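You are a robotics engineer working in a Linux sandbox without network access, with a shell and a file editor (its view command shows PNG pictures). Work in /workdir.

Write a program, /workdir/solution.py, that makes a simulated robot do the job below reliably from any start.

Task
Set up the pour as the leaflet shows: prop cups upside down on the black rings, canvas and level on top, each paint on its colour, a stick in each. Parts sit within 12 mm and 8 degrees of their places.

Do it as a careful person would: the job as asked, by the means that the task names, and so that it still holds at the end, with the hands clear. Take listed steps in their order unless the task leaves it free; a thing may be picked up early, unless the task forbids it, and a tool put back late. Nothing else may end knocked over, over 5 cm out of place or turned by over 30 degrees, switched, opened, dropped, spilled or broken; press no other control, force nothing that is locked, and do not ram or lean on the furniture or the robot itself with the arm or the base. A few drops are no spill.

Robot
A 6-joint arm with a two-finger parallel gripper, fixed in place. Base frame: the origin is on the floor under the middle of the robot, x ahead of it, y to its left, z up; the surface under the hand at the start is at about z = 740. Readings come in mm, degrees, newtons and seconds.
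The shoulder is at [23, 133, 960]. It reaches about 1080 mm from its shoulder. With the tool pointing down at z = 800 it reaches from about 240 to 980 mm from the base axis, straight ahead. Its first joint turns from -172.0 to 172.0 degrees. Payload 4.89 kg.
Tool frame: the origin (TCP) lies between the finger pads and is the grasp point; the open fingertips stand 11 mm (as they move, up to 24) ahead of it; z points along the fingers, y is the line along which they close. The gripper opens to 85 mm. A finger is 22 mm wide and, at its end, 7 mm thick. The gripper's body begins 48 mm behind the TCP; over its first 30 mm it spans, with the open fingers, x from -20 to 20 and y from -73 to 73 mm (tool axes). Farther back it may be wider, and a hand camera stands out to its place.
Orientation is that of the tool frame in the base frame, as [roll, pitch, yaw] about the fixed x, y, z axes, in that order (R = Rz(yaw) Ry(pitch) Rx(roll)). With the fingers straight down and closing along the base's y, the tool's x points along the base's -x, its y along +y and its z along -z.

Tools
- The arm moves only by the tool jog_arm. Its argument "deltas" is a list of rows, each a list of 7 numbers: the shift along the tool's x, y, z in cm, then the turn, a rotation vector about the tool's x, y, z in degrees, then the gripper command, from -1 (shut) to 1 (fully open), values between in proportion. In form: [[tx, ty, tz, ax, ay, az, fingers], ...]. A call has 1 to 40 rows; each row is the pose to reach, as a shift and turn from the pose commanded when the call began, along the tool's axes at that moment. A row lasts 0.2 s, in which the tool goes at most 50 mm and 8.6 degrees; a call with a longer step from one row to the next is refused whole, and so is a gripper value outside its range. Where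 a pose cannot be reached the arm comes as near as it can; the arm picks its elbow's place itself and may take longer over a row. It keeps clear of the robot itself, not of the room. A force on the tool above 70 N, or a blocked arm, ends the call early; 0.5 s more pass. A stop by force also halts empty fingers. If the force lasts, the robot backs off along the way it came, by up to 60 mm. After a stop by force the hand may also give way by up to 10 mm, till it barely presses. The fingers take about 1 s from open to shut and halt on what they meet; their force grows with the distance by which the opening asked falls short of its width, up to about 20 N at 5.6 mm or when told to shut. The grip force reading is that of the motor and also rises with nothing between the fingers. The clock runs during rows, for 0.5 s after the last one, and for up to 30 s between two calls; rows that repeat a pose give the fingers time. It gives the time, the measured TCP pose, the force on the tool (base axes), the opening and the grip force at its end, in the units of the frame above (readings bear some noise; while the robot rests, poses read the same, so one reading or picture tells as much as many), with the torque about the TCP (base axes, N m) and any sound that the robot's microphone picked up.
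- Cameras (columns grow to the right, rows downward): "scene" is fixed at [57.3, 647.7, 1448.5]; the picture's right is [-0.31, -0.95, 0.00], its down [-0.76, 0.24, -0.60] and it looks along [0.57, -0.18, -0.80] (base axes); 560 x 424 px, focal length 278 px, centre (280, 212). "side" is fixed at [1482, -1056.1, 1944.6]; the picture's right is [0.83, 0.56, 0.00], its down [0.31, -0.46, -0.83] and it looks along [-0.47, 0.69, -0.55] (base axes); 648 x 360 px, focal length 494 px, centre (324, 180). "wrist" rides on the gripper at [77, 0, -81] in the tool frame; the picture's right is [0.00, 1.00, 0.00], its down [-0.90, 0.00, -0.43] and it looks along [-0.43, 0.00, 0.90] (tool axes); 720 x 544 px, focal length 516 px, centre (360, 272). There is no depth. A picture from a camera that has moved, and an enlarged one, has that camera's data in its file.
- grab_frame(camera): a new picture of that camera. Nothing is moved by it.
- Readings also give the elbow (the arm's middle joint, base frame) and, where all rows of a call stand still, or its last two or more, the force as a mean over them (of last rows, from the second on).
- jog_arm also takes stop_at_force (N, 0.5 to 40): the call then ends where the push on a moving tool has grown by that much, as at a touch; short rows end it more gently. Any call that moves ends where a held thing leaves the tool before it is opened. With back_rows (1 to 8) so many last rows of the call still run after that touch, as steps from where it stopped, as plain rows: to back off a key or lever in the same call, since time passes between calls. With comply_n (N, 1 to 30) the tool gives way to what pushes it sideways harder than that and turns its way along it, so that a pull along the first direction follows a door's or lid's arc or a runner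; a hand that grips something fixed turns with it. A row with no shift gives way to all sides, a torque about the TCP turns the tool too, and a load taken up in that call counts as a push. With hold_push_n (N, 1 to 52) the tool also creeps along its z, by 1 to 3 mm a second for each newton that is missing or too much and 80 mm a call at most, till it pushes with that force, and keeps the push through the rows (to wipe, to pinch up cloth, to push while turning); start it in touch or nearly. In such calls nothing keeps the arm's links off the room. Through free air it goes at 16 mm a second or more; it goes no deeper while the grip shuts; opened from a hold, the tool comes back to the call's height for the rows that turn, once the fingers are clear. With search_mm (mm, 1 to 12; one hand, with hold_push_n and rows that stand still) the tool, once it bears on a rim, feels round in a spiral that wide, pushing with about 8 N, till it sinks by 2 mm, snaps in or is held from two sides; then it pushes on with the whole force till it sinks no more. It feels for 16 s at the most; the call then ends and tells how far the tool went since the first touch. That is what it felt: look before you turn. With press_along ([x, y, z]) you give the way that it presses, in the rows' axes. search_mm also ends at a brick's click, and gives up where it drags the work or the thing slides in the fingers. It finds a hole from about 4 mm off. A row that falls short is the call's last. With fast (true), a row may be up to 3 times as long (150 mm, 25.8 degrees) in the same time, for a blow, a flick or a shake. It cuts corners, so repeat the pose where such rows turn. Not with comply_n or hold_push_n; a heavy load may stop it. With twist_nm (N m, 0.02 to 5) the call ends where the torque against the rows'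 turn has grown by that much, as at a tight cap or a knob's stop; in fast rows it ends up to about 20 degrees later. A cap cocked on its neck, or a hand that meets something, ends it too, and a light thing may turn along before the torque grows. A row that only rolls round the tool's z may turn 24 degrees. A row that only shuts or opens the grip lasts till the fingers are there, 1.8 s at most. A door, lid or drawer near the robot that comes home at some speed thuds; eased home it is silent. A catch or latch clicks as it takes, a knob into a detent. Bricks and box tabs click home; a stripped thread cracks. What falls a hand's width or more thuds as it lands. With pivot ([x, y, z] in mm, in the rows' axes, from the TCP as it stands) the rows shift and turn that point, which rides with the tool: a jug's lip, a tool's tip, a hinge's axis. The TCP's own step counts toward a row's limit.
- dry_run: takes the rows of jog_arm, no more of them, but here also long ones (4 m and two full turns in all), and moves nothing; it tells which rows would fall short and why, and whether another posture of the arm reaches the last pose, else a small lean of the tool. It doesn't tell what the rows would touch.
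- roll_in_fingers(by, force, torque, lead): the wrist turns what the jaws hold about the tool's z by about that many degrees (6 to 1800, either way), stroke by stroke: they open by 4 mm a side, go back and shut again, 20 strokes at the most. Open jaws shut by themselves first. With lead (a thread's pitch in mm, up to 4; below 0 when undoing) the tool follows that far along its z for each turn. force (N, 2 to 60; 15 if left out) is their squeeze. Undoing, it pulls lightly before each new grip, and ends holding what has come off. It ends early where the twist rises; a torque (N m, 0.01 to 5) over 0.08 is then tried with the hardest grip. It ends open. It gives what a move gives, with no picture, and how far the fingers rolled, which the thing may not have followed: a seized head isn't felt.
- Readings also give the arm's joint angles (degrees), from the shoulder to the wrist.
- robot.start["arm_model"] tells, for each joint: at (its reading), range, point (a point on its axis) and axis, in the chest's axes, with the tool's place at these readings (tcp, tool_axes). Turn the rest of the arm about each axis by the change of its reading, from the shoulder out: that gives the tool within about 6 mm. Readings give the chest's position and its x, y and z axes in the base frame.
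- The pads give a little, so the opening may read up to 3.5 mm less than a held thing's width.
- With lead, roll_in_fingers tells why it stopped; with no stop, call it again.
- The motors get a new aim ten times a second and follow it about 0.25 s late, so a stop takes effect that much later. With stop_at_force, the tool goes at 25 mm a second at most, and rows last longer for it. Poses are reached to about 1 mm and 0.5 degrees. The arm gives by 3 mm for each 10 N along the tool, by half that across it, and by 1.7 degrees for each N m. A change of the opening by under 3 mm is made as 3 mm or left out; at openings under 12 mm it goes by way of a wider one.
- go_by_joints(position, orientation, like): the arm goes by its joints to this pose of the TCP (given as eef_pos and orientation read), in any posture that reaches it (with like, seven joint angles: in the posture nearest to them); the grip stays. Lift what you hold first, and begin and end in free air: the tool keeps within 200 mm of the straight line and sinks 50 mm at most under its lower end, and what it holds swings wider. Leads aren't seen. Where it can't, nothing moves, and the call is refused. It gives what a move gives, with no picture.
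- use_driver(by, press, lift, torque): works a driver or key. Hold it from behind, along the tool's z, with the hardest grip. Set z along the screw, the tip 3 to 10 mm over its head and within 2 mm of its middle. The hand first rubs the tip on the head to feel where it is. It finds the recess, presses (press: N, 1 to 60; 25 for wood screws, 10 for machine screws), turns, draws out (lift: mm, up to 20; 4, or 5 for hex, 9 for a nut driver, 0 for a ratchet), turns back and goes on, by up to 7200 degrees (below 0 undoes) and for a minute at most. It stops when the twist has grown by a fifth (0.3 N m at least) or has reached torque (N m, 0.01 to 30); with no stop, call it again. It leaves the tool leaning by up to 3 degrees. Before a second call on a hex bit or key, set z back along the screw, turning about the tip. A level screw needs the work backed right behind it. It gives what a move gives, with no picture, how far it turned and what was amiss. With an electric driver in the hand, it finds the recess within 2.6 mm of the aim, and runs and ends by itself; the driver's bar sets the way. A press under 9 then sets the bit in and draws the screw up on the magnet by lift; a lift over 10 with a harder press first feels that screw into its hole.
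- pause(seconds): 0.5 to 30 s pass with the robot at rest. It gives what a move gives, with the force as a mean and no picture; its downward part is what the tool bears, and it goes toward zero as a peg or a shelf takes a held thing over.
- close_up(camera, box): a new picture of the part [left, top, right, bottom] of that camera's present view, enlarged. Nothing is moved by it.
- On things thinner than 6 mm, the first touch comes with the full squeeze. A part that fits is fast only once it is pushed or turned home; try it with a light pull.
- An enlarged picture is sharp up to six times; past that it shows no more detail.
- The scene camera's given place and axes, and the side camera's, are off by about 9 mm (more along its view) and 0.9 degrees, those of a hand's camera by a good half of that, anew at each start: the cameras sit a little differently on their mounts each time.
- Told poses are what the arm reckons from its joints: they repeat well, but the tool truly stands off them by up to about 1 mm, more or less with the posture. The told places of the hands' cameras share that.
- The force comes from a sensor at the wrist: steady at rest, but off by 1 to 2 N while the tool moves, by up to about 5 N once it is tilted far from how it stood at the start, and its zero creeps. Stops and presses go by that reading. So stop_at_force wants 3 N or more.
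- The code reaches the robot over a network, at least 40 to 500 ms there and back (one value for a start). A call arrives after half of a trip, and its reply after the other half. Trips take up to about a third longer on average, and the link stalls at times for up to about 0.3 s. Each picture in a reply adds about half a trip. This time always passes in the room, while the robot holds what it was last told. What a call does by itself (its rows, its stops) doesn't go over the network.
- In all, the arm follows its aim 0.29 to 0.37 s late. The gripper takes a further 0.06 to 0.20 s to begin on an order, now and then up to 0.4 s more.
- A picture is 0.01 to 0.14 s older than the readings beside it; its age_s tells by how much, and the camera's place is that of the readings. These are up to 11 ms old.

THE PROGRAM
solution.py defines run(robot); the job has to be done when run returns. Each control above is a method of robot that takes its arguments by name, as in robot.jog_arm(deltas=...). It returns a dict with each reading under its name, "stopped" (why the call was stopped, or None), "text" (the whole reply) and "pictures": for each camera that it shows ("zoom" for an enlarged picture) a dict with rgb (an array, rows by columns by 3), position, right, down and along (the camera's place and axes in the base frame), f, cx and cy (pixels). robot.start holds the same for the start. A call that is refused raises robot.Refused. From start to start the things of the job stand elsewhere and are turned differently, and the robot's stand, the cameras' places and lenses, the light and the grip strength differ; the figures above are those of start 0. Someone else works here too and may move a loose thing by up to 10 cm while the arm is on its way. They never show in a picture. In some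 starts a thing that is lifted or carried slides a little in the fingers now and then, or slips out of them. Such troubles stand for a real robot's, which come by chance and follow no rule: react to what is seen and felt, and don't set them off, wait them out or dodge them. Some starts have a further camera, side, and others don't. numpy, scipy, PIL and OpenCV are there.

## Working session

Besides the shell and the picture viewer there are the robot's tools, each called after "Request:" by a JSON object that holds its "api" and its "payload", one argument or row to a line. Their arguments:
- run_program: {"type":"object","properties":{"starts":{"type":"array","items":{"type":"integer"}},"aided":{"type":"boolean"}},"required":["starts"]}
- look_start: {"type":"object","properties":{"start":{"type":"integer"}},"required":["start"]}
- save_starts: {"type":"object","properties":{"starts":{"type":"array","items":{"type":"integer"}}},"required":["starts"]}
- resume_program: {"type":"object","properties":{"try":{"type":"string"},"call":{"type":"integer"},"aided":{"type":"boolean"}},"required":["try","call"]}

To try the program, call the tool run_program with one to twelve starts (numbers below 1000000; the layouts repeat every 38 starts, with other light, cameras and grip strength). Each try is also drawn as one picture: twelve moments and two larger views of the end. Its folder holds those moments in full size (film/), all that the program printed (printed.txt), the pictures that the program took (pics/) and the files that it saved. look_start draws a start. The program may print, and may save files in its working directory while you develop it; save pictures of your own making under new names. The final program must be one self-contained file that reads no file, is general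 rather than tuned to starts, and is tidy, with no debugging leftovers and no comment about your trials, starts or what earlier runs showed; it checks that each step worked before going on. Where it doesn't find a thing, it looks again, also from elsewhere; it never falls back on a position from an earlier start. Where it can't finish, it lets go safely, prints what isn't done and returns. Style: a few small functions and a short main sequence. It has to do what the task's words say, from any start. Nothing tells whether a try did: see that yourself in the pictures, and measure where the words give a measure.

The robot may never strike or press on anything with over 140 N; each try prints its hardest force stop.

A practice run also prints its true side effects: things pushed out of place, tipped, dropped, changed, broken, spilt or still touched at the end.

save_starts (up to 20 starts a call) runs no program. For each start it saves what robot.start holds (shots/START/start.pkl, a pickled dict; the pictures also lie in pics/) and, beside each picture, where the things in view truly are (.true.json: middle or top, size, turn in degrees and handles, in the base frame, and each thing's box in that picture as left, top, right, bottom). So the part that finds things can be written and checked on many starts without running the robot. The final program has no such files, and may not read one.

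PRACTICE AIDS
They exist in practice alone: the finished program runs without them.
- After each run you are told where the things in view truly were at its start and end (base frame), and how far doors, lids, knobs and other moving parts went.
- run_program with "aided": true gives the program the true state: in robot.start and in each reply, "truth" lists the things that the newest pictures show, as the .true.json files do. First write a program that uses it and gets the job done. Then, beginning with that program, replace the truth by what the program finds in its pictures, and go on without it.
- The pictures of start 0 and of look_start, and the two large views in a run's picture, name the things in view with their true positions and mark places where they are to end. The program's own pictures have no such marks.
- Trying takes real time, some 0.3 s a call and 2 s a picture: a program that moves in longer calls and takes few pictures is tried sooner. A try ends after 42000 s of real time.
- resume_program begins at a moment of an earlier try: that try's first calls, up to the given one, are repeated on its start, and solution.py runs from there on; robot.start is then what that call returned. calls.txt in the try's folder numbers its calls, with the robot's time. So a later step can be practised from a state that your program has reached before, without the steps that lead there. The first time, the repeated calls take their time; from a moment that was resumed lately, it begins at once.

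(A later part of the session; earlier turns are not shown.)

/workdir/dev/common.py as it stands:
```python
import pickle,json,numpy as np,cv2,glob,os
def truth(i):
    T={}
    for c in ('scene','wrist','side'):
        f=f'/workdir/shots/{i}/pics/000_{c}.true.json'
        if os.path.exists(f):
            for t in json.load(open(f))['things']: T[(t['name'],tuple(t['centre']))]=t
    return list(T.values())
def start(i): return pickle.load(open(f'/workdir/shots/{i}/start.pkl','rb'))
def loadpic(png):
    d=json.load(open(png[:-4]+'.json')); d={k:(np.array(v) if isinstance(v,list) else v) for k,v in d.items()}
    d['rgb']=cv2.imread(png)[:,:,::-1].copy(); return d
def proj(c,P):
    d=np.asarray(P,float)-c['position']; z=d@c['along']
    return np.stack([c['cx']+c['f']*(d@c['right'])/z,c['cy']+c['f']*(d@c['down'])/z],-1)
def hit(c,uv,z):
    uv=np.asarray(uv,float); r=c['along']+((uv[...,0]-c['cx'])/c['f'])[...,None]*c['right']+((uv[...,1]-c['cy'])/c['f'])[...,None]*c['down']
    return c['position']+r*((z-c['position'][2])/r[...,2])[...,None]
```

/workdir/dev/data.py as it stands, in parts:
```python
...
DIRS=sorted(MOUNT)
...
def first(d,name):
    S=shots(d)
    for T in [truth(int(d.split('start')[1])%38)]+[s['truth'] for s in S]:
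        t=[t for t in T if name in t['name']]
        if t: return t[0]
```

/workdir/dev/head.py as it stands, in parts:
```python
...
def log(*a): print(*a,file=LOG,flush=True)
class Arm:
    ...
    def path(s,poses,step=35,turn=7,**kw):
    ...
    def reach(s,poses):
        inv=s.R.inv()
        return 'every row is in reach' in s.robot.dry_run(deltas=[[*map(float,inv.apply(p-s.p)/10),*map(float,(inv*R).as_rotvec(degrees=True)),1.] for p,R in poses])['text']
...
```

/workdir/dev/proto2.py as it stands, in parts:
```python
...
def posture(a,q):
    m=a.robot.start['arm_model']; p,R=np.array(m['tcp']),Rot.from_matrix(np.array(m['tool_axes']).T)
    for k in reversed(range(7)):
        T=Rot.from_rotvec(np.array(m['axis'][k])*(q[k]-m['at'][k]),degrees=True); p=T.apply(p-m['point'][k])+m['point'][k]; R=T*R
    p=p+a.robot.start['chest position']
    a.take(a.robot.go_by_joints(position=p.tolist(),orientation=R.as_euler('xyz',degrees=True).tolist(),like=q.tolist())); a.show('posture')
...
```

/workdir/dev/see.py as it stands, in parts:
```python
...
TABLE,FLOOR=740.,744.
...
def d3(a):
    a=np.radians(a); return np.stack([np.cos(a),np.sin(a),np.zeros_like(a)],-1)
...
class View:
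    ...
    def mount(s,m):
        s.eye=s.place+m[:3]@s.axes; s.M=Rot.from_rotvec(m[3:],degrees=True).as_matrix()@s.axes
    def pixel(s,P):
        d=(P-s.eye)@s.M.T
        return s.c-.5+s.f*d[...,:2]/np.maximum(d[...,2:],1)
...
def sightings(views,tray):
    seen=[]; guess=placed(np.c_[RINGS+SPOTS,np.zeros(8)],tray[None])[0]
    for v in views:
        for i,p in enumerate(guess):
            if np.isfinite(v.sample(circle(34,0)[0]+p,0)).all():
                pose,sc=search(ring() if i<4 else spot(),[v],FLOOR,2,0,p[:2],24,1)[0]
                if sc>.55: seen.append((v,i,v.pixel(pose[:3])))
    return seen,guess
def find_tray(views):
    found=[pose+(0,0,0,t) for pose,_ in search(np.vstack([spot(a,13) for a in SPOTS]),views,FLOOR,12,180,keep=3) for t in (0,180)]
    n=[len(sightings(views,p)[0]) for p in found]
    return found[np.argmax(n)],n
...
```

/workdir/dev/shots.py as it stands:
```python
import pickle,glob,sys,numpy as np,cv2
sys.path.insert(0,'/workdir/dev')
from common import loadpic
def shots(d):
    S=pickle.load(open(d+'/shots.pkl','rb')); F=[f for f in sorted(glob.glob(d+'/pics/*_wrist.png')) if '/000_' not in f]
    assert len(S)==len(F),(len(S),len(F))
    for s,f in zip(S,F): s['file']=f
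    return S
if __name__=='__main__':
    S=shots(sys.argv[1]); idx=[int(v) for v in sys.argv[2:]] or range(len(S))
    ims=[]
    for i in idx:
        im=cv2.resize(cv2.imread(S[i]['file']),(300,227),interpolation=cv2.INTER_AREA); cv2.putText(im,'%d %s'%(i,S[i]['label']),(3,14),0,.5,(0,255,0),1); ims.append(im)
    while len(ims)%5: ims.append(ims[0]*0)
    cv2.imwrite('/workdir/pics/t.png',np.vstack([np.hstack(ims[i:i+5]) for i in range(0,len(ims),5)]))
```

```bash
cd /workdir; cat > dev/t5.py <<'E'
from data import *
for d in DIRS:
    S=shots(d); V=[View(loadpic(s['file']),s['gap']) for s in S[:8]]
    tray,_=find_tray(V[:4]); seen,guess=sightings(V,tray)
    tr=first(d,'tray')
    for free in ((),(0,),(1,),(0,1),(2,3),(4,)):
        def res(x):
            e=np.zeros(5); e[list(free)]=x[22:]
            for v in V: v.mount(x[:6])
            P=np.c_[x[6:22].reshape(8,2),np.full(8,FLOOR+e[4])]
            def px(v,p):
                q=(v.pixel(p)-v.c); return v.c+e[2:4]+q*(1+e[0]/100+e[1]/100*(q@q)/v.f**2)
            return np.r_[np.concatenate([px(v,P[i])-uv for v,i,uv in seen]),x[:6]/(20,20,30,2,2,2),(P-guess).ravel()/100]
        r=least_squares(res,np.r_[np.zeros(6),guess[:,:2].ravel(),np.zeros(len(free))],loss='soft_l1',f_scale=.5)
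        P=r.x[6:22].reshape(8,2); c=P[:4].mean(0)+d3(tr['yaw'])[:2]*84.4-tr['centre'][:2]
        print(d[-2:],free,'rms %.2f'%np.sqrt(np.mean(res(r.x)[:2*len(seen)]**2)),r.x[:3],r.x[3:6].round(2).tolist(),r.x[22:],'centre err',c,'len %.1f'%np.linalg.norm(P[6:].mean(0)-P[2:4].mean(0)))
E
python dev/t5.py
```

```text
38 () rms 0.26 [  0.8   6.1 -11.3] [0.66, -0.5, -0.96] [] centre err [-0.4 -3.8] len 331.0
38 (0,) rms 0.25 [  1.    6.3 -13.2] [0.64, -0.47, -0.96] [0.4] centre err [-0.4 -3.7] len 331.1
38 (1,) rms 0.25 [  0.7   6.  -10.9] [0.66, -0.51, -0.96] [-0.4] centre err [-0.4 -3.8] len 331.0
38 (0, 1) rms 0.24 [  0.9   6.2 -12.9] [0.65, -0.48, -0.96] [ 0.4 -0.5] centre err [-0.4 -3.7] len 331.1
38 (2, 3) rms 0.24 [  0.5   5.9 -10.9] [0.38, -0.42, -0.96] [-1.  -2.7] centre err [-0.4 -3.8] len 331.1
38 (4,) rms 0.26 [ 0.8  3.7 -6.2] [0.66, -0.5, -0.96] [-5.7] centre err [-0.4 -3.8] len 331.0
39 () rms 0.33 [ 4.5 -4.8 -3.5] [0.14, -0.43, -0.02] [] centre err [-2.2 -2.6] len 331.6
39 (0,) rms 0.30 [ 4.4 -4.7 -5.8] [0.14, -0.43, -0.02] [0.5] centre err [-2.3 -2.5] len 331.9
39 (1,) rms 0.33 [ 4.5 -4.8 -3.3] [0.15, -0.43, -0.02] [-0.1] centre err [-2.2 -2.6] len 331.6
39 (0, 1) rms 0.29 [ 4.4 -4.8 -5.6] [0.15, -0.43, -0.02] [ 0.6 -0.4] centre err [-2.3 -2.5] len 331.8
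39 (2, 3) rms 0.27 [ 4.4 -4.8 -3.2] [-0.4, -0.38, -0.01] [-0.6 -5.2] centre err [-2.2 -2.5] len 331.8
39 (4,) rms 0.33 [ 4.5 -4.5 -4. ] [0.14, -0.43, -0.02] [0.6] centre err [-2.2 -2.6] len 331.6
45 () rms 0.17 [0.8 1.7 8.9] [0.27, 0.04, -0.31] [] centre err [-0.9 -1. ] len 332.5
45 (0,) rms 0.16 [0.9 1.7 7.9] [0.28, 0.05, -0.31] [0.2] centre err [-0.9 -1. ] len 332.5
45 (1,) rms 0.16 [0.7 1.6 9.4] [0.28, 0.03, -0.31] [-0.7] centre err [-0.9 -1. ] len 332.5
45 (0, 1) rms 0.15 [0.8 1.6 8.3] [0.29, 0.04, -0.31] [ 0.2 -0.4] centre err [-0.9 -1. ] len 332.5
45 (2, 3) rms 0.15 [0.8 1.7 8.9] [0.09, -0.03, -0.3] [ 0.7 -1.8] centre err [-0.9 -0.9] len 332.6
45 (4,) rms 0.17 [0.8 2.8 6.6] [0.27, 0.04, -0.31] [2.5] centre err [-0.9 -1. ] len 332.5
46 () rms 0.18 [ 2.6 -3.  13.4] [-0.07, -0.48, -0.36] [] centre err [0.9 0.5] len 332.9
46 (0,) rms 0.18 [ 2.8 -3.  14.1] [-0.07, -0.47, -0.36] [-0.2] centre err [0.9 0.5] len 333.0
46 (1,) rms 0.18 [ 2.7 -3.  13.1] [-0.08, -0.48, -0.36] [0.4] centre err [0.9 0.5] len 332.9
46 (0, 1) rms 0.18 [ 2.8 -3.  13.8] [-0.08, -0.47, -0.35] [-0.1  0.3] centre err [0.9 0.5] len 332.9
46 (2, 3) rms 0.17 [ 2.7 -2.8 13.2] [0.03, -0.21, -0.37] [-2.5  1.2] centre err [0.9 0.5] len 333.0
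46 (4,) rms 0.18 [2.7 1.3 4.4] [-0.07, -0.48, -0.35] [10.1] centre err [0.9 0.5] len 332.9
51 () rms 0.23 [-3.4  1.1  3.1] [-0.07, 0.12, 0.67] [] centre err [ 0.7 -0.5] len 332.9
51 (0,) rms 0.23 [-3.4  1.1  2.8] [-0.07, 0.12, 0.67] [0.1] centre err [ 0.7 -0.5] len 332.9
51 (1,) rms 0.22 [-3.4  1.2  2.4] [-0.08, 0.11, 0.67] [0.7] centre err [ 0.8 -0.5] len 333.0
51 (0, 1) rms 0.22 [-3.5  1.2  2.1] [-0.08, 0.11, 0.67] [0.1 0.7] centre err [ 0.8 -0.5] len 333.0
51 (2, 3) rms 0.21 [-3.5  1.2  3.1] [0.08, 0.24, 0.67] [-1.3  1.4] centre err [ 0.7 -0.5] len 332.8
51 (4,) rms 0.23 [-3.4 -0.5  6.6] [-0.07, 0.12, 0.67] [-3.8] centre err [ 0.7 -0.5] len 332.9
54 () rms 0.12 [-0.8  0.8  2.1] [0.08, 0.06, 0.14] [] centre err [-0.5 -0.1] len 333.0
54 (0,) rms 0.12 [-0.8  0.7  2.6] [0.08, 0.06, 0.14] [-0.1] centre err [-0.5 -0.1] len 333.0
54 (1,) rms 0.12 [-0.8  0.8  2.1] [0.08, 0.06, 0.14] [-0.] centre err [-0.5 -0.1] len 333.0
54 (0, 1) rms 0.12 [-0.8  0.7  2.6] [0.08, 0.06, 0.14] [-0.1 -0. ] centre err [-0.5 -0.1] len 333.0
54 (2, 3) rms 0.12 [-0.7  0.8  2.1] [0.07, 0.02, 0.14] [ 0.5 -0.1] centre err [-0.5 -0. ] len 333.0
54 (4,) rms 0.12 [-0.8  0.5  2.7] [0.08, 0.06, 0.14] [-0.6] centre err [-0.5 -0.1] len 333.0
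58 () rms 0.20 [3.2 1.6 6.4] [0.06, 0.06, 0.35] [] centre err [0.6 1.6] len 332.8
58 (0,) rms 0.20 [3.2 1.6 6.5] [0.06, 0.06, 0.35] [-0.] centre err [0.6 1.6] len 332.8
58 (1,) rms 0.20 [3.3 1.6 6.1] [0.06, 0.06, 0.35] [0.3] centre err [0.6 1.6] len 332.8
58 (0, 1) rms 0.20 [3.3 1.6 6.2] [0.06, 0.06, 0.35] [-0.   0.3] centre err [0.6 1.6] len 332.8
58 (2, 3) rms 0.20 [3.3 1.6 6.3] [0.17, 0.03, 0.35] [0.4 1.1] centre err [0.6 1.6] len 332.8
58 (4,) rms 0.20 [ 3.3  4.9 -0.3] [0.06, 0.06, 0.35] [7.5] centre err [0.6 1.6] len 332.8
66 () rms 0.19 [ 0.4 -0.8  3.2] [0.2, 0.1, 0.31] [] centre err [0.2 1.5] len 333.1
66 (0,) rms 0.17 [ 0.5 -0.8  4.3] [0.2, 0.1, 0.31] [-0.3] centre err [0.2 1.6] len 333.0
66 (1,) rms 0.19 [ 0.4 -0.8  3. ] [0.2, 0.1, 0.31] [0.1] centre err [0.2 1.5] len 333.1
66 (0, 1) rms 0.16 [ 0.5 -0.8  4.3] [0.2, 0.11, 0.31] [-0.4  0.5] centre err [0.1 1.6] len 333.0
66 (2, 3) rms 0.18 [ 0.2 -0.8  3.1] [0.3, 0.17, 0.3] [-0.9  0.9] centre err [0.2 1.5] len 333.0
66 (4,) rms 0.19 [0.4 0.2 1.1] [0.2, 0.1, 0.31] [2.3] centre err [0.2 1.5] len 333.1
69 () rms 0.21 [6.4 5.2 9.1] [-0.53, 0.3, -0.08] [] centre err [-1.3  0.7] len 332.6
69 (0,) rms 0.21 [6.4 5.2 8.5] [-0.53, 0.3, -0.08] [0.1] centre err [-1.3  0.7] len 332.6
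69 (1,) rms 0.21 [6.4 5.2 8.9] [-0.53, 0.3, -0.09] [0.2] centre err [-1.3  0.7] len 332.6
69 (0, 1) rms 0.21 [6.4 5.2 8.4] [-0.53, 0.3, -0.08] [0.1 0.1] centre err [-1.3  0.7] len 332.6
69 (2, 3) rms 0.21 [6.4 5.2 9.1] [-0.51, 0.33, -0.09] [-0.3  0.2] centre err [-1.3  0.7] len 332.6
69 (4,) rms 0.21 [6.4 7.8 3.8] [-0.54, 0.3, -0.08] [5.9] centre err [-1.3  0.7] len 332.5
71 () rms 0.19 [-4.1  1.5 -3.2] [0.24, 0.1, -0.47] [] centre err [0.  0.3] len 333.3
71 (0,) rms 0.19 [-4.1  1.6 -2.6] [0.23, 0.11, -0.47] [-0.1] centre err [0.  0.3] len 333.2
71 (1,) rms 0.19 [-4.1  1.5 -3.2] [0.24, 0.1, -0.46] [-0.1] centre err [0.  0.3] len 333.3
71 (0, 1) rms 0.19 [-4.1  1.6 -2.5] [0.23, 0.11, -0.47] [-0.1 -0.1] centre err [0.  0.3] len 333.2
71 (2, 3) rms 0.19 [-4.1  1.5 -3.3] [0.27, 0.18, -0.48] [-0.7  0.3] centre err [0.1 0.3] len 333.3
71 (4,) rms 0.19 [-4.1  0.  -0.1] [0.24, 0.11, -0.47] [-3.5] centre err [0.  0.3] len 333.3
```

```bash
cd /workdir; cat runs/018_*/log.txt | grep '^   !' | sed -E 's/[-0-9.]+/#/g' | sort | uniq -c | sort -rn | cut -c1-330; grep -h '^cup\|^ over\|^ set' runs/018_start46/log.txt runs/018_start39/log.txt | sed -E 's/ T .* gap/ gap/; s/ q .*//' | head -50; python - <<'E'
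import sys; sys.path.insert(0,'/workdir/dev')
from common import *
s=start(0); print({k:v for k,v in s['arm_model'].items()}); print(s.keys())
E
```

```text
    100    ! # stopped in row #: the force on the tool changed by as much as was asked; the commanded pose now lies on the row's line, as far along as the tool got None [#, #, #]
     18    ! # stopped in row #: the held thing left the tool; the commanded pose is now the measured one None [#, #, #]
      1    ! # stopped in row #: the held thing left the tool; the commanded pose is now the measured one thud [#, #, #]
      1    ! # stopped in row #: the force on the tool passed its limit at # N (the readings are from after the stop); the commanded pose is now the measured one None [#, #, #]
      1    ! # None thud [#, #, #]
      1    ! # None crack [#, #, #]
cup prop lean 0 53.4 p [245.1, 689.4, 770.8] F [0.7, 0.0, 2.0] gap 46.1 1.6
 over 61.3 p [337.2, 367.3, 782.0] F [0.5, 0.0, 0.3] gap 46.1 1.9
 set 63.5 p [337.3, 367.3, 774.9] F [0.2, -0.4, 0.8] gap 46.1 2.1
cup prop lean 0 81.8 p [151.9, 770.1, 770.3] F [0.3, -0.7, 1.4] gap 44.0 4.3
 over 89.8 p [422.3, 440.4, 782.5] F [-0.3, 0.0, 0.4] gap 46.1 0.0
 set 92.6 p [422.2, 440.4, 770.0] F [0.5, 0.2, 0.8] gap 46.1 0.1
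cup prop lean 0 110.2 p [359.7, 737.6, 770.7] F [1.2, 0.1, 2.0] gap 43.5 4.4
 over 117.2 p [315.1, 565.4, 789.4] F [-4.8, -1.0, 17.4] gap 44.5 6.3
 set 118.5 p [315.3, 565.8, 788.9] F [-2.2, 0.3, 4.2] gap 44.0 4.7
cup prop lean 0 136.6 p [295.2, 815.9, 770.0] F [0.1, -0.3, 1.5] gap 46.1 1.3
 over 145.1 p [230.3, 490.8, 781.7] F [-0.3, 0.1, 0.8] gap 45.6 0.0
 set 147.8 p [231.2, 489.9, 771.4] F [0.5, -1.6, 2.1] gap 45.1 0.0
cup purple lean 0 248.2 p [798.5, 268.3, 770.6] F [-0.2, -0.6, 1.1] gap 47.7 2.4
 over 256.4 p [396.6, 305.9, 782.3] F [0.2, -0.2, 0.5] gap 47.7 1.9
 set 258.8 p [397.5, 305.5, 773.9] F [-0.1, 0.5, 1.9] gap 46.7 10.0
cup pink lean 0 277.3 p [672.4, 242.3, 769.6] F [0.4, -0.1, 0.6] gap 47.7 1.8
 over 285.5 p [474.5, 372.9, 782.2] F [0.1, -0.4, 0.0] gap 47.7 1.6
 set 288.3 p [474.5, 373.8, 772.4] F [0.4, -0.2, 2.4] gap 46.7 2.6
cup teal lean 0 306.5 p [790.6, 142.9, 770.0] F [0.1, -0.6, 1.5] gap 46.7 3.3
 over 315.0 p [449.7, 245.7, 781.6] F [0.2, -0.6, 0.8] gap 46.7 3.2
 set 317.3 p [449.2, 245.5, 773.4] F [1.1, -0.2, 1.0] gap 46.7 3.1
cup blue lean 0 336.3 p [596.2, 131.0, 770.4] F [0.5, 0.2, 1.4] gap 46.7 2.3
 over 344.7 p [527.9, 313.4, 781.6] F [0.1, -0.7, 0.1] gap 46.4 2.8
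 set 347.3 p [527.6, 312.7, 772.4] F [0.1, 0.4, 1.0] gap 46.7 3.7
cup prop lean 0 55.3 p [334.8, 822.0, 769.6] F [-0.2, 0.6, 1.8] gap 46.1 2.3
 over 63.2 p [426.3, 515.1, 782.3] F [0.0, 0.3, -0.1] gap 46.1 1.7
 set 65.6 p [426.1, 514.7, 774.1] F [0.3, 0.1, 0.5] gap 46.1 2.3
cup prop lean 8 83.5 p [252.3, 894.1, 770.9] F [0.3, 0.3, 2.3] gap 46.4 2.2
 over 91.9 p [513.3, 585.5, 781.4] F [0.8, 0.5, -0.1] gap 46.4 2.3
 set 94.0 p [513.3, 584.7, 775.1] F [0.1, 0.9, 0.5] gap 46.4 2.6
cup prop lean 8 111.2 p [508.9, 798.8, 771.4] F [0.3, 0.8, 1.7] gap 46.1 3.0
 over 117.8 p [409.8, 712.9, 782.6] F [0.3, 0.3, 0.5] gap 46.1 2.0
 set 119.9 p [411.1, 713.0, 775.2] F [0.4, -0.2, 0.4] gap 46.1 2.5
cup prop lean 24 138.1 p [330.1, 962.4, 772.2] F [0.3, -0.2, 0.7] gap 46.4 2.1
 over 146.1 p [323.8, 641.7, 782.5] F [1.5, -0.1, 0.6] gap 46.4 2.7
 set 148.1 p [323.6, 641.5, 776.5] F [1.1, 0.8, 1.5] gap 46.4 2.4
cup purple lean 24 254.7 p [961.6, 447.1, 772.9] F [0.0, 1.2, 2.3] gap 48.4 3.9
 over 263.4 p [484.6, 450.9, 781.8] F [-0.3, 0.7, 0.3] gap 48.1 3.1
 set 265.6 p [484.6, 450.7, 773.4] F [0.5, 1.4, 0.9] gap 47.2 2.6
cup pink lean 0 283.5 p [763.8, 281.2, 770.7] F [0.4, 1.1, 2.3] gap 47.5 3.8
 over 291.9 p [564.2, 516.1, 782.4] F [0.4, 0.3, 0.3] gap 47.5 3.1
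 set 294.7 p [564.5, 515.8, 771.7] F [-0.1, 0.9, 0.4] gap 47.2 3.5
cup teal lean 0 312.7 p [775.7, 171.7, 770.8] F [0.6, 1.0, 2.7] gap 47.2 3.8
 over 321.2 p [534.1, 388.6, 782.6] F [0.0, 0.4, -0.2] gap 47.2 3.7
 set 323.4 p [534.2, 389.7, 774.5] F [0.3, -0.2, 0.2] gap 47.2 2.8
cup blue lean 0 342.2 p [766.4, 548.2, 770.8] F [0.7, 0.5, 1.2] gap 47.5 2.2
 over 350.0 p [613.3, 454.1, 782.0] F [0.8, 0.2, 0.9] gap 47.5 2.0
 set 352.7 p [613.7, 453.7, 771.8] F [-0.4, -0.2, 1.8] gap 47.5 3.0
{'at': [15.59, 5.47, 0.0, 97.12, 102.74, 90.04, 15.62], 'range': [[-170.0, 170.0], [-95.0, 112.0], [0.0, 0.0], [2.0, 164.0], [-66.0, 273.0], [-170.0, 170.0], [-175.0, 175.0]], 'point': [[60.0, 0.0, 0.0], [22.9, 132.9, 0.0], [22.9, 132.9, 0.0], [97.2, 17.6, 423.1], [465.6, 120.5, 337.6], [431.5, 242.8, 337.6], [528.1, 269.7, 237.8]], 'axis': [[0.0, 0.0, 1.0], [-0.2688, 0.9632, 0.0], [0.0, 0.0, 0.0], [-0.2688, 0.9632, 0.0], [0.2688, -0.9632, 0.0], [-0.9632, -0.2688, -0.0024], [0.0025, 0.0, -1.0]], 'slides': [False, False, False, False, False, False, False], 'tcp': [528.4, 269.7, 95.8], 'tool_axes': [[-1.0, 0.0004, -0.0025], [0.0004, 1.0, 0.0], [0.0025, 0.0, -1.0]]}
dict_keys(['stopped', 'text', 't', 'eef_pos', 'orientation', 'contact_force', 'torque', 'finger_gap', 'grasp_force', 'joint angles', 'elbow', 'chest position', 'chest axes', 'pictures', 'arm_model'])
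```

```bash
cd /workdir; cat > dev/main.py <<'E'
"""Sets up the pour: props, canvas, level, paints and sticks, found and checked with the wrist camera.

Lengths are in mm and angles in degrees. A thing's pose is (x, y, z of its underside, yaw).
"""
from dataclasses import dataclass
from itertools import product

import cv2
import numpy as np
from scipy.optimize import least_squares, linear_sum_assignment
from scipy.spatial.transform import Rotation

X, Y, UP = np.eye(3)
TABLE, TRAY_FLOOR, BLOCK_TOP, PROP_TOP, CANVAS_TOP = 740, 744, 780, 800, 817
RINGS = np.array([(-1.5, -57, 0), (-1.5, 57, 0), (-167.5, 57, 0), (-167.5, -57, 0)])
SPOTS = np.array([(85.5, -52, 0), (165.5, -52, 0), (85.5, 52, 0), (165.5, 52, 0)])
SLOTS = np.array([(-59, 0, 6), (-19.7, 0, 6), (19.7, 0, 6), (59, 0, 6)])
OPEN, HOVER, TRIES = 85, 830, 4
HAND_DOWN = np.array([45., -3, 0, 96, 93, 90, -10])
HAND_LEVEL = np.array([42., -8, 0, 124, 17, -80, -90])


class Unfinished(Exception):
    """A step that could not be done."""


# ---------------------------------------------------------------- geometry

def unit(angle):
    angle = np.radians(angle)
    return np.stack([np.cos(angle), np.sin(angle), np.zeros_like(angle)], -1)


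def bearing(v):
    return np.degrees(np.arctan2(v[1], v[0]))


def wrap(angle, period=360):
    return (angle + period / 2) % period - period / 2


def at(p, z):
    return np.array([p[0], p[1], z], float)


def apart(p, q):
    return np.hypot(p[0] - q[0], p[1] - q[1])


def placed(points, poses):
    """Points of a thing's own frame in the base frame, for one pose or many."""
    x, y, z, yaw = np.moveaxis(np.asarray(poses, float)[..., None], -2, 0)
    c, s = np.cos(np.radians(yaw)), np.sin(np.radians(yaw))
    u, v, w = np.transpose(points)
    return np.stack([x + c * u - s * v, y + s * u + c * v, z + w], -1)


def within(points, pose, half_length, half_width, margin=0):
    offset = np.asarray(points)[..., :2] - pose[:2]
    u, v = abs(offset @ unit(pose[3])[:2]) - half_length, abs(offset @ unit(pose[3] + 90)[:2]) - half_width
    return np.hypot(np.maximum(u, 0), np.maximum(v, 0)) <= margin


def along(corners, count):
    """Evenly spaced points on a polyline."""
    corners = np.asarray(corners, float)
    run = np.r_[0, np.cumsum(np.linalg.norm(np.diff(corners, axis=0), axis=1))]
    return np.stack([np.interp(np.linspace(0, run[-1], count), run, c) for c in corners.T], -1)


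def down(heading, lean=0):
    """Fingers down and leaning toward the heading, which is also the way the camera looks."""
    return Rotation.from_euler('ZY', [heading, 180 - lean], degrees=True)


def fingertip(gap):
    return 24.3 - .95 * (57 - np.sqrt(57 ** 2 - (gap / 2 - 5) ** 2))


def hand_shape(gap):
    """Points on the fingers, the body and the camera, in the tool frame."""
    tip, y = fingertip(gap), gap / 2
    pad = along([(y, tip), (y + 8, tip), (y + 13, tip - 8), (y + 14, tip - 34)], 6)
    knuckle = along([(y + 14, tip - 34), (y + 31, tip - 45), (64 + gap / 9, tip - 97)], 6)
    body = along([(-53, -120), (-53, -85), (-19, -85), (-19, -48), (19, -48), (19, -100), (65, -92), (87, -82), (99, -102)], 28)
    return np.array([(x * w, s * y, z) for w, side in ((11, pad), (19, knuckle)) for y, z in side
                     for x in (-1, 0, 1) for s in (-1, 1)]
                    + [(x, y, z) for x, z in body for y in (-16, 0, 16)] + list(circle(42, -100)[0]))


# ---------------------------------------------------------------- seeing

WHITE, DARK, WARM, YELLOW, GREEN, VIVID = range(6)


def ramp(value, zero, one):
    return np.clip((value - zero) / (one - zero), 0, 1)


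class View:
    """A wrist picture as maps of colour features, with the fingers blanked out."""

    def __init__(self, picture, gap, mount):
        self.picture, self.centre = picture, np.array([picture['cx'], picture['cy']])
        self.set_mount(mount)
        rgb = cv2.GaussianBlur(picture['rgb'].astype(np.float32), (0, 0), .8)
        grey = rgb[(rgb.min(2) > np.maximum(.75 * rgb.max(2), 30)) & (rgb.max(2) < 245)]
        rgb /= np.median(grey / grey.mean(1, keepdims=True), 0)
        hue, low, high = cv2.cvtColor(rgb, cv2.COLOR_RGB2HSV)[..., 0], rgb.min(2), rgb.max(2)
        strength, light = (high - low) / (high + 12), np.log(low + 12)
        colours = [ramp(abs(wrap(hue - middle)), spread + 8, spread) * ramp(strength, least, least + .35)
                   for middle, spread, least in ((36, 14, .08), (47, 4, .35), (90, 25, .12), (265, 85, .15))]
        self.maps = np.stack([light / .25, -light / .3, *colours, *unit(hue).T[:2].transpose(0, 2, 1) * (high - low)])
        row, column = np.indices(hue.shape)
        outward = abs(column - self.centre[0]) - 1.55 * gap
        self.maps[:, (row > 335) & (outward > 35 + .4 * np.maximum(row - 440, 0)) & (outward < row - 230)] = np.nan
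        self.maps[:, [0, -1]] = self.maps[:, :, [0, -1]] = np.nan

    def set_mount(self, mount):
        """Corrects the told camera pose by a shift and a turn in the camera's own axes."""
        axes = np.array([self.picture[name] for name in ('right', 'down', 'along')])
        self.eye = self.picture['position'] + mount[:3] @ axes
        self.axes = Rotation.from_rotvec(mount[3:], degrees=True).as_matrix() @ axes

    def pixel(self, points):
        local = (points - self.eye) @ self.axes.T
        return self.centre + self.picture['f'] * local[..., :2] / np.maximum(local[..., 2:], 1)

    def sample(self, points, feature):
        pixel = np.clip(self.pixel(points), 0, np.array(self.maps.shape[:0:-1]) - 1).astype(int)
        return self.maps[feature, pixel[..., 1], pixel[..., 0]]

    def shows(self, points):
        return np.isfinite(self.sample(points, WHITE))


def edge(points, outward, feature, facing=UP, width=0):
    """Probes on an outline where a feature drops outward; with a width, on a drawn line."""
    return np.column_stack([*np.broadcast_arrays(points, outward, facing), np.full((len(points), 2), (feature, width))])


def circle(radius, z, count=24):
    outward = unit(np.arange(count) * 360 / count)
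    return outward * radius + UP * z, outward


def oblong(half_length, half_width, z, count=8):
    t, one = (np.arange(count) * 2 + 1) / count - 1, np.ones(count)
    half = np.r_[np.c_[t, one, one], np.c_[one, t, one]] * (half_length, half_width, z)
    return np.r_[half, half * (-1, -1, 1)], np.repeat([Y, X, -Y, -X], count, 0)


def box_outline(top, bottom, feature):
    """The far edges of a box's top and the near edges of its bottom."""
    return np.r_[edge(*top, feature, -top[1]), edge(*bottom, feature, bottom[1])]


def band_edge(radius, z, sense, taper, feature):
    points, outward = circle(radius, z)
    return edge(points, sense * (UP + taper * outward), feature, outward - taper * UP)


def stick_outline(foot, axis, bare=70):
    line = foot + axis * np.linspace(bare, 106, 6)[:, None]
    end = foot + axis * 114 + X * np.linspace(-1.5, 1.5, 4)[:, None]
    return np.r_[edge(line + 5 * X, X, WARM), edge(line - 5 * X, -X, WARM), edge(end, axis, WARM)]


def paint_outline():
    (surface, outward), (mouth, _) = circle(23.7, 42.5), circle(26, 56)
    return np.r_[edge(surface, outward + UP, DARK, .15 * UP - outward), edge(mouth, outward, DARK, outward),
                 band_edge(26, 44.8, 1, .15, VIVID), edge(*circle(29, 55, 12), WHITE)]


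def leaflet_outline():
    slope, t = np.array([0, .34, .94]), np.linspace(0, 1, 12)[:, None]
    sides = [edge(side * 210 - 96 * Y + slope * t * 150, side, WHITE, np.cross(X, slope)) for side in (X, -X)]
    return np.vstack([edge(X * (400 * t - 200) - 96 * Y, -slope, WHITE, np.cross(X, slope)), *sides])


def shifted(outline, places):
    return np.vstack([outline + np.r_[place, np.zeros(8)] for place in places])


def match(outline, views, poses, blur):
    """How well the views show the outline at each pose, from 0 to 1."""
    points, outward, facing, feature, width = np.split(outline, [3, 6, 9, 10], 1)
    inner, outer = placed(points - outward * blur * (width == 0), poses), placed(points + outward * (blur + width), poses)
    facing, feature = placed(facing, poses * (0, 0, 0, 1)), feature.ravel().astype(int)
    total, count = 0, len(outline) / 4
    for view in views:
        drop = np.clip(view.sample(inner, feature) - view.sample(outer, feature), -1, 1)
        seen = np.isfinite(drop) & (np.einsum('...k,...k', facing, view.eye - inner) > 0)
        total, count = total + np.where(seen, drop, 0).sum(-1), count + seen.sum(-1)
    return total / count


@dataclass(eq=False)
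class Kind:
    """A sort of thing: its looks, its bulk as (half length, half width, rounding, height), and its grip."""
    outline: np.ndarray
    solids: tuple = ()
    symmetry: int = 0
    grid: float = 6
    grip_height: float = 0
    entry_gap: float = 0
    grip_gap: float = 0

    def refine(self, views, pose, blur):
        size, steps = np.hypot(*self.outline[:, :2].T).max(), np.linspace(-1, 1, 5)
        nearby = np.stack(np.meshgrid(steps, steps, 0, steps * 57 / size if self.symmetry else 0), -1).reshape(-1, 4)
        while blur > .5:
            scores = match(self.outline, views, pose + nearby * blur, max(blur, 1.2))
            pose = pose + np.average(nearby, 0, np.exp(150 * (scores - scores.max()))) * blur
            blur *= .65
        return pose, match(self.outline, views, pose, 2)

    def search(self, views, centre, radius, keep=6, allowed=lambda places: True):
        """The best (pose, score) pairs around a point, best first."""
        size, steps = np.hypot(*self.outline[:, :2].T).max(), np.arange(-radius, radius + 1, self.grid)
        places = np.stack(np.meshgrid(steps, steps, 0), -1).reshape(-1, 3)
        places = places[(np.hypot(*places[:, :2].T) <= radius) & allowed(places + centre[:3])] + centre[:3]
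        yaws = np.arange(0, self.symmetry, 75 * self.grid / size) if self.symmetry else [np.r_[centre, 0][3]]
        sparse = self.outline[::max(1, len(self.outline) // 24)]
        scores = np.array([match(sparse, views, np.c_[places, np.full(len(places), yaw)], .8 * self.grid) for yaw in yaws])
        best, found = scores.max(0), []
        for _ in range(keep if len(places) else 0):
            i = best.argmax()
            found.append(self.refine(views, np.r_[places[i], yaws[scores[:, i].argmax()]], self.grid))
            best[apart(places.T, places[i]) < 3 * self.grid] = -1
        return sorted(found, key=lambda pair: -pair[1])


SURE = .3
SPOT = Kind(edge(*circle(27.5, 0, 23), VIVID), grid=2)
RING = Kind(np.vstack([edge(circle(31, 0)[0], side * circle(31, 0)[1], DARK, width=2) for side in (1, -1)]), grid=2)
PALETTE = Kind(shifted(SPOT.outline[::2], SPOTS - SPOTS.mean(0)), symmetry=180, grid=12)
TRAY = Kind(np.r_[shifted(SPOT.outline[::2], SPOTS), shifted(RING.outline[::5], RINGS)], [(210, 120, 0, 8)], 360, 10)
PROP = Kind(np.r_[band_edge(20.7, 45, 1, -.15, WARM), band_edge(26, 11.2, -1, -.15, WARM)], [(0, 0, 29, 56)],
            grip_height=30, entry_gap=68, grip_gap=45.5)
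PAINT = Kind(paint_outline(), [(0, 0, 29, 56)], grip_height=50, entry_gap=68, grip_gap=48)
LEVEL = Kind(np.r_[box_outline(oblong(50, 9, 28), oblong(50, 9, 0), YELLOW), edge(*oblong(16, 5.5, 28, 5), GREEN)],
             [(50, 9, 0, 28)], 180, 8, grip_height=32, entry_gap=40)
CANVAS = Kind(box_outline(oblong(101.5, 76, 17, 11), oblong(101.5, 76, 0, 11), WHITE), [(101.5, 76, 0, 17)], 180, 14)
BLOCK = Kind(None, [(35, 68, 0, 40)])
HOLDER = Kind(box_outline(oblong(85, 13, 36), oblong(85, 25, 0), WARM), [(85, 25, 0, 6), (85, 13, 0, 36)], 180, 10)
STICK = Kind(stick_outline(0 * UP, UP), [(5, 1, 0, 114)], grid=3, grip_height=112, entry_gap=24)
STIRRER = Kind(stick_outline(2 * UP - 33 * Y, np.array([0, .59, .81]), 74), [(5, 36, 0, 96)], 360, 3)
LEAFLET = Kind(leaflet_outline(), [(210, 96 - .36 * z, 0, z + 38) for z in range(0, 265, 38)], 360, 16)


def mean_hue(views, points):
    return bearing([np.nansum([view.sample(points, channel) for view in views]) for channel in (-2, -1)])


def mark_sightings(views, tray):
    """(view, index, pixel) for each ring and spot that a view shows near its place on the tray."""
    sightings = []
    for view, (i, place) in product(views, enumerate(placed(np.r_[RINGS, SPOTS], tray))):
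        if view.shows(place + circle(34, 0)[0]).all():
            pose, score = (RING if i < len(RINGS) else SPOT).search([view], place, 24, 1)[0]
            if score > .55:
                sightings.append((view, i, view.pixel(pose[:3])))
    return sightings


def calibrate(views, tray):
    """The camera's mounting error and the tray's pose, from the marks as seen from several sides."""
    sightings = mark_sightings(views, tray)
    if len(sightings) < 12:
        raise Unfinished("the tray's marks cannot be made out")

    def errors(guess):
        for view in views:
            view.set_mount(guess[:6])
        marks = placed(np.r_[RINGS, SPOTS], np.insert(guess[6:], 2, TRAY_FLOOR))
        return np.concatenate([view.pixel(marks[i]) - pixel for view, i, pixel in sightings]
                              + [guess[:6] / (20, 20, 30, 2, 2, 2)])

    best = least_squares(errors, np.r_[np.zeros(6), np.delete(tray, 2)], loss='soft_l1', f_scale=.5).x
    return best[:6], np.insert(best[6:], 2, TRAY_FLOOR)


# ---------------------------------------------------------------- moving

class Arm:
    """Moves in the base frame, and knows what it can reach."""

    def __init__(self, robot):
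        self.robot, self.gap = robot, OPEN
        self.model = {name: np.array(value) for name, value in robot.start['arm_model'].items()}
        self.note(robot.start)

    def note(self, reply):
        self.reply, self.p = reply, np.array(reply['eef_pos'])
        self.R = Rotation.from_euler('xyz', reply['orientation'], degrees=True)

    def forward(self, joints):
        """The tool's position and axes at these joint angles, and each joint's point and axis."""
        model, turn, shift, points, axes = self.model, np.eye(3), np.array(self.robot.start['chest position']), [], []
        turns = Rotation.from_rotvec(model['axis'] * (joints - model['at'])[:, None], degrees=True).as_matrix()
        for point, axis, own in zip(model['point'], model['axis'], turns):
            points.append(turn @ point + shift)
            axes.append(turn @ axis)
            turn = turn @ own
            shift = points[-1] - turn @ point
        return turn @ model['tcp'] + shift, turn @ model['tool_axes'].T, np.array(points), np.array(axes)

    def reaches(self, p, R, like=HAND_DOWN):
        """Whether the pose is within the joints' ranges, with room to spare, in that kind of posture."""
        joints = np.r_[bearing(p) - 12, like[1:]]
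        if like is HAND_DOWN:
            joints[6] = wrap(joints[0] + 90 - bearing(R.apply(Y)))
        for _ in range(30):
            tcp, turn, points, axes = self.forward(joints)
            error = np.r_[(p - tcp) / 300, Rotation.from_matrix(R.as_matrix() @ turn.T).as_rotvec()]
            if abs(error).max() < 2e-3:
                spare = np.minimum(joints - self.model['range'][:, 0], self.model['range'][:, 1] - joints)
                return (spare >= (5, 5, 0, 3, 5, 12, 8)).all() and joints[3] > 18
            jacobian = np.r_[np.cross(axes, tcp - points).T / 300, axes.T]
            change = np.degrees(jacobian.T @ np.linalg.solve(jacobian @ jacobian.T + 1e-3 * np.eye(6), error))
            joints += change * min(1, 25 / abs(change).max())
        return False

    def follow(self, poses, step=35, turn=7, **stops):
        """Goes through (position, rotation, gap) poses; tells whether it came to the last."""
        rows, (p0, R0) = [], (self.p, self.R)
        for p, R, gap in poses:
            twist = (R0.inv() * R).as_rotvec(degrees=True)
            count = int(max(np.linalg.norm(p - p0) / step, np.linalg.norm(twist) / turn)) + 1
            rows += [(p0 + (p - p0) * t, R0 * Rotation.from_rotvec(twist * t, degrees=True), gap)
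                     for t in np.arange(1, count + 1) / count]
            p0, R0 = p, R
        rows.append(rows[-1])
        while rows:
            batch, rows, back = rows[:40], rows[40:], self.R.inv()
            self.gap = batch[-1][2]
            self.note(self.robot.jog_arm(deltas=[np.r_[back.apply(p - self.p) / 10, (back * R).as_rotvec(degrees=True),
                                                       2 * gap / OPEN - 1].tolist() for p, R, gap in batch], **stops))
            if 'left the tool' in (self.reply['stopped'] or '') and self.holds():
                rows = batch[np.argmin([np.linalg.norm(p - self.p) for p, _, _ in batch]) + 1:] + rows
            elif self.reply['stopped'] or np.linalg.norm(batch[-1][0] - self.p) > 6:
                return False
        return True

    def move(self, p, R=None, gap=None, **options):
        return self.follow([(p, self.R if R is None else R, self.gap if gap is None else gap)], **options)

    def grip(self, gap):
        """Sets the opening and waits until the fingers are still."""
        self.gap = gap
        self.note(self.robot.jog_arm(deltas=[[0, 0, 0, 0, 0, 0, 2 * gap / OPEN - 1]]))
        still = 0
        for _ in range(12):
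            before = self.reply['finger_gap']
            self.note(self.robot.pause(seconds=.5))
            still = still + 1 if abs(self.reply['finger_gap'] - before) < .7 else 0
            if still == 2:
                break

    def holds(self, width=None):
        if width or not self.gap:
            return abs(self.reply['finger_gap'] - width) < 4 if width else self.reply['finger_gap'] > 5
        return self.reply['grasp_force'] > .7

    def swing(self, *postures):
        for joints in postures:
            p, turn = self.forward(joints)[:2]
            self.note(self.robot.go_by_joints(position=p.tolist(), like=joints.tolist(),
                                              orientation=Rotation.from_matrix(turn).as_euler('xyz', degrees=True).tolist()))


# ---------------------------------------------------------------- the bench

@dataclass(eq=False)
class Part:
    name: str
    kind: Kind
    pose: np.ndarray
    tracked: bool = True

    def covers(self, points, margin=0):
        return np.any([within(points, self.pose, a, b, r + margin) for a, b, r, _ in self.kind.solids], 0)

    def sits_at(self, goal, tolerance=5):
        turned = abs(wrap(self.pose[3] - goal[3], self.kind.symmetry)) if self.kind.symmetry else 0
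        return apart(self.pose, goal) < tolerance and abs(self.pose[2] - goal[2]) < 6 and turned < tolerance * .7


class Bench:
    """What stands where, kept up to date from pictures, and moves that keep clear of it."""
    CELL, CORNER, MIDDLE = 3, -300, np.array([520., 480, TABLE])

    def __init__(self, robot):
        self.arm, self.parts, self.mount, self.tray = Arm(robot), [], np.zeros(6), None

    def every(self, kind):
        return [part for part in self.parts if part.kind is kind]

    def on_tray(self, place, z=TRAY_FLOOR):
        return np.r_[at(placed([place], self.tray.pose)[0], z), self.tray.pose[3]]

    def photo(self):
        return View(self.arm.robot.grab_frame(camera='wrist')['pictures']['wrist'], self.arm.gap, self.mount)

    def track(self, part, view, radius=130):
        """Updates a part's pose, searching around it if it has gone; tells whether it was seen."""
        if view.shows(placed(part.kind.outline[:, :3], part.pose)).mean() < .7:
            return False
        pose, score = part.kind.refine([view], part.pose, 4)
        if score < SURE:
            rivals = [other for other in self.every(part.kind) if other is not part]
            found = [pose for pose, score in part.kind.search([view], part.pose, radius)
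                     if score > SURE + .05 and not any(other.covers(pose) for other in rivals)]
            if not found:
                return False
            pose = min(found, key=lambda pose: apart(pose, part.pose))
        part.pose = pose
        return True

    def look(self):
        view = self.photo()
        return view, [part for part in self.parts if part.tracked and self.track(part, view)]

    def inspect(self, point, distance, turn=0):
        """Looks at a point from that far away, with the camera turned that much from the robot's side."""
        for lean in (0, 12, 24, 36):
            R = down(bearing(point) + turn, lean)
            p = point[:3] - R.apply(np.array([-.43, 0, .9]) * distance + (77, 0, -81))
            if self.arm.reaches(p, R):
                self.travel(p, bearing(point) + turn, lean, OPEN)
                break
        return self.look()

    def seek(self, part, levels=()):
        """Finds a part from further back, from one side after another."""
        for distance, turn in ((330, 0), (400, 45), (400, -45), (500, 0)):
            view, seen = self.inspect(part.pose, distance, turn)
            if part in seen:
                return
            for part.pose[2] in (*levels, part.pose[2]):
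                if self.track(part, view, 300):
                    return
        raise Unfinished(f'the {part.name} cannot be found standing as it should')

    def heights(self, margin, without=None):
        """A function that gives the top of whatever stands within the margin of each point."""
        steps = np.arange(self.CORNER, 1300, self.CELL)
        cells = np.stack(np.meshgrid(steps, steps, indexing='ij'), -1)
        tops = np.full(cells.shape[:2], float(TABLE))
        for part in self.parts:
            for a, b, rounding, height in part.kind.solids if part is not without else ():
                tops = np.maximum(tops, within(cells, part.pose, a, b, rounding + margin) * (part.pose[2] + height))

        def top(points):
            cell = np.clip(np.rint((points[..., :2] - self.CORNER) / self.CELL), 0, len(steps) - 1).astype(int)
            return tops[cell[..., 0], cell[..., 1]]
        return top

    def stance(self, part, pose, options):
        """The first (heading, lean) in which the open hand fits around a part at this pose."""
        shape = hand_shape(part.kind.entry_gap)
        for margin in (14, 8, 3):
            top = self.heights(margin, part)
            for heading, lean in options:
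                R = down(heading, lean)
                p = grip_point(part, pose, R)
                points = p + R.apply(shape)
                if (points[:, 2] > top(points) + 2).all() and self.arm.reaches(p, R) and self.arm.reaches(above(p), R):
                    return heading, lean
        raise Unfinished(f'there is no room for the hand at the {part.name}')

    def travel(self, goal, heading, lean, gap, load=None):
        """Goes to a pose over or around what is in the way; a load stays as low as it safely can."""
        arm, start = self.arm, self.arm.p
        heading_now = bearing(arm.R.apply(Y)) - 90
        lean_now = np.degrees(np.arcsin(arm.R.apply(UP) @ unit(heading_now)))
        ends = [bearing(p) - 15 + wrap(h - bearing(p) + 15) for p, h in ((start, heading_now), (goal, heading))]
        count = int(max(apart(start, goal) / 18, abs(ends[1] - ends[0]) / 6, abs(lean - lean_now) / 6)) + 3
        turns = [down(h, l) for h, l in np.linspace((ends[0], lean_now), (ends[1], lean), count)]
        shape = hand_shape(max(gap, arm.gap))
        if load:
            a, b, rounding, _ = load.kind.solids[0]
            underside = circle(rounding, 0)[0] if rounding else oblong(a, b, 0)[0]
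            shape = np.r_[shape, arm.R.inv().apply(placed(underside, load.pose) - start)]
        swept, top, plans = np.array([R.apply(shape) for R in turns]), self.heights(12, load), []
        for route in self.routes(start, goal, count, 7 if load else 3):
            needed = (top(route[:, None] + swept) - swept[..., 2]).max(1) + 14
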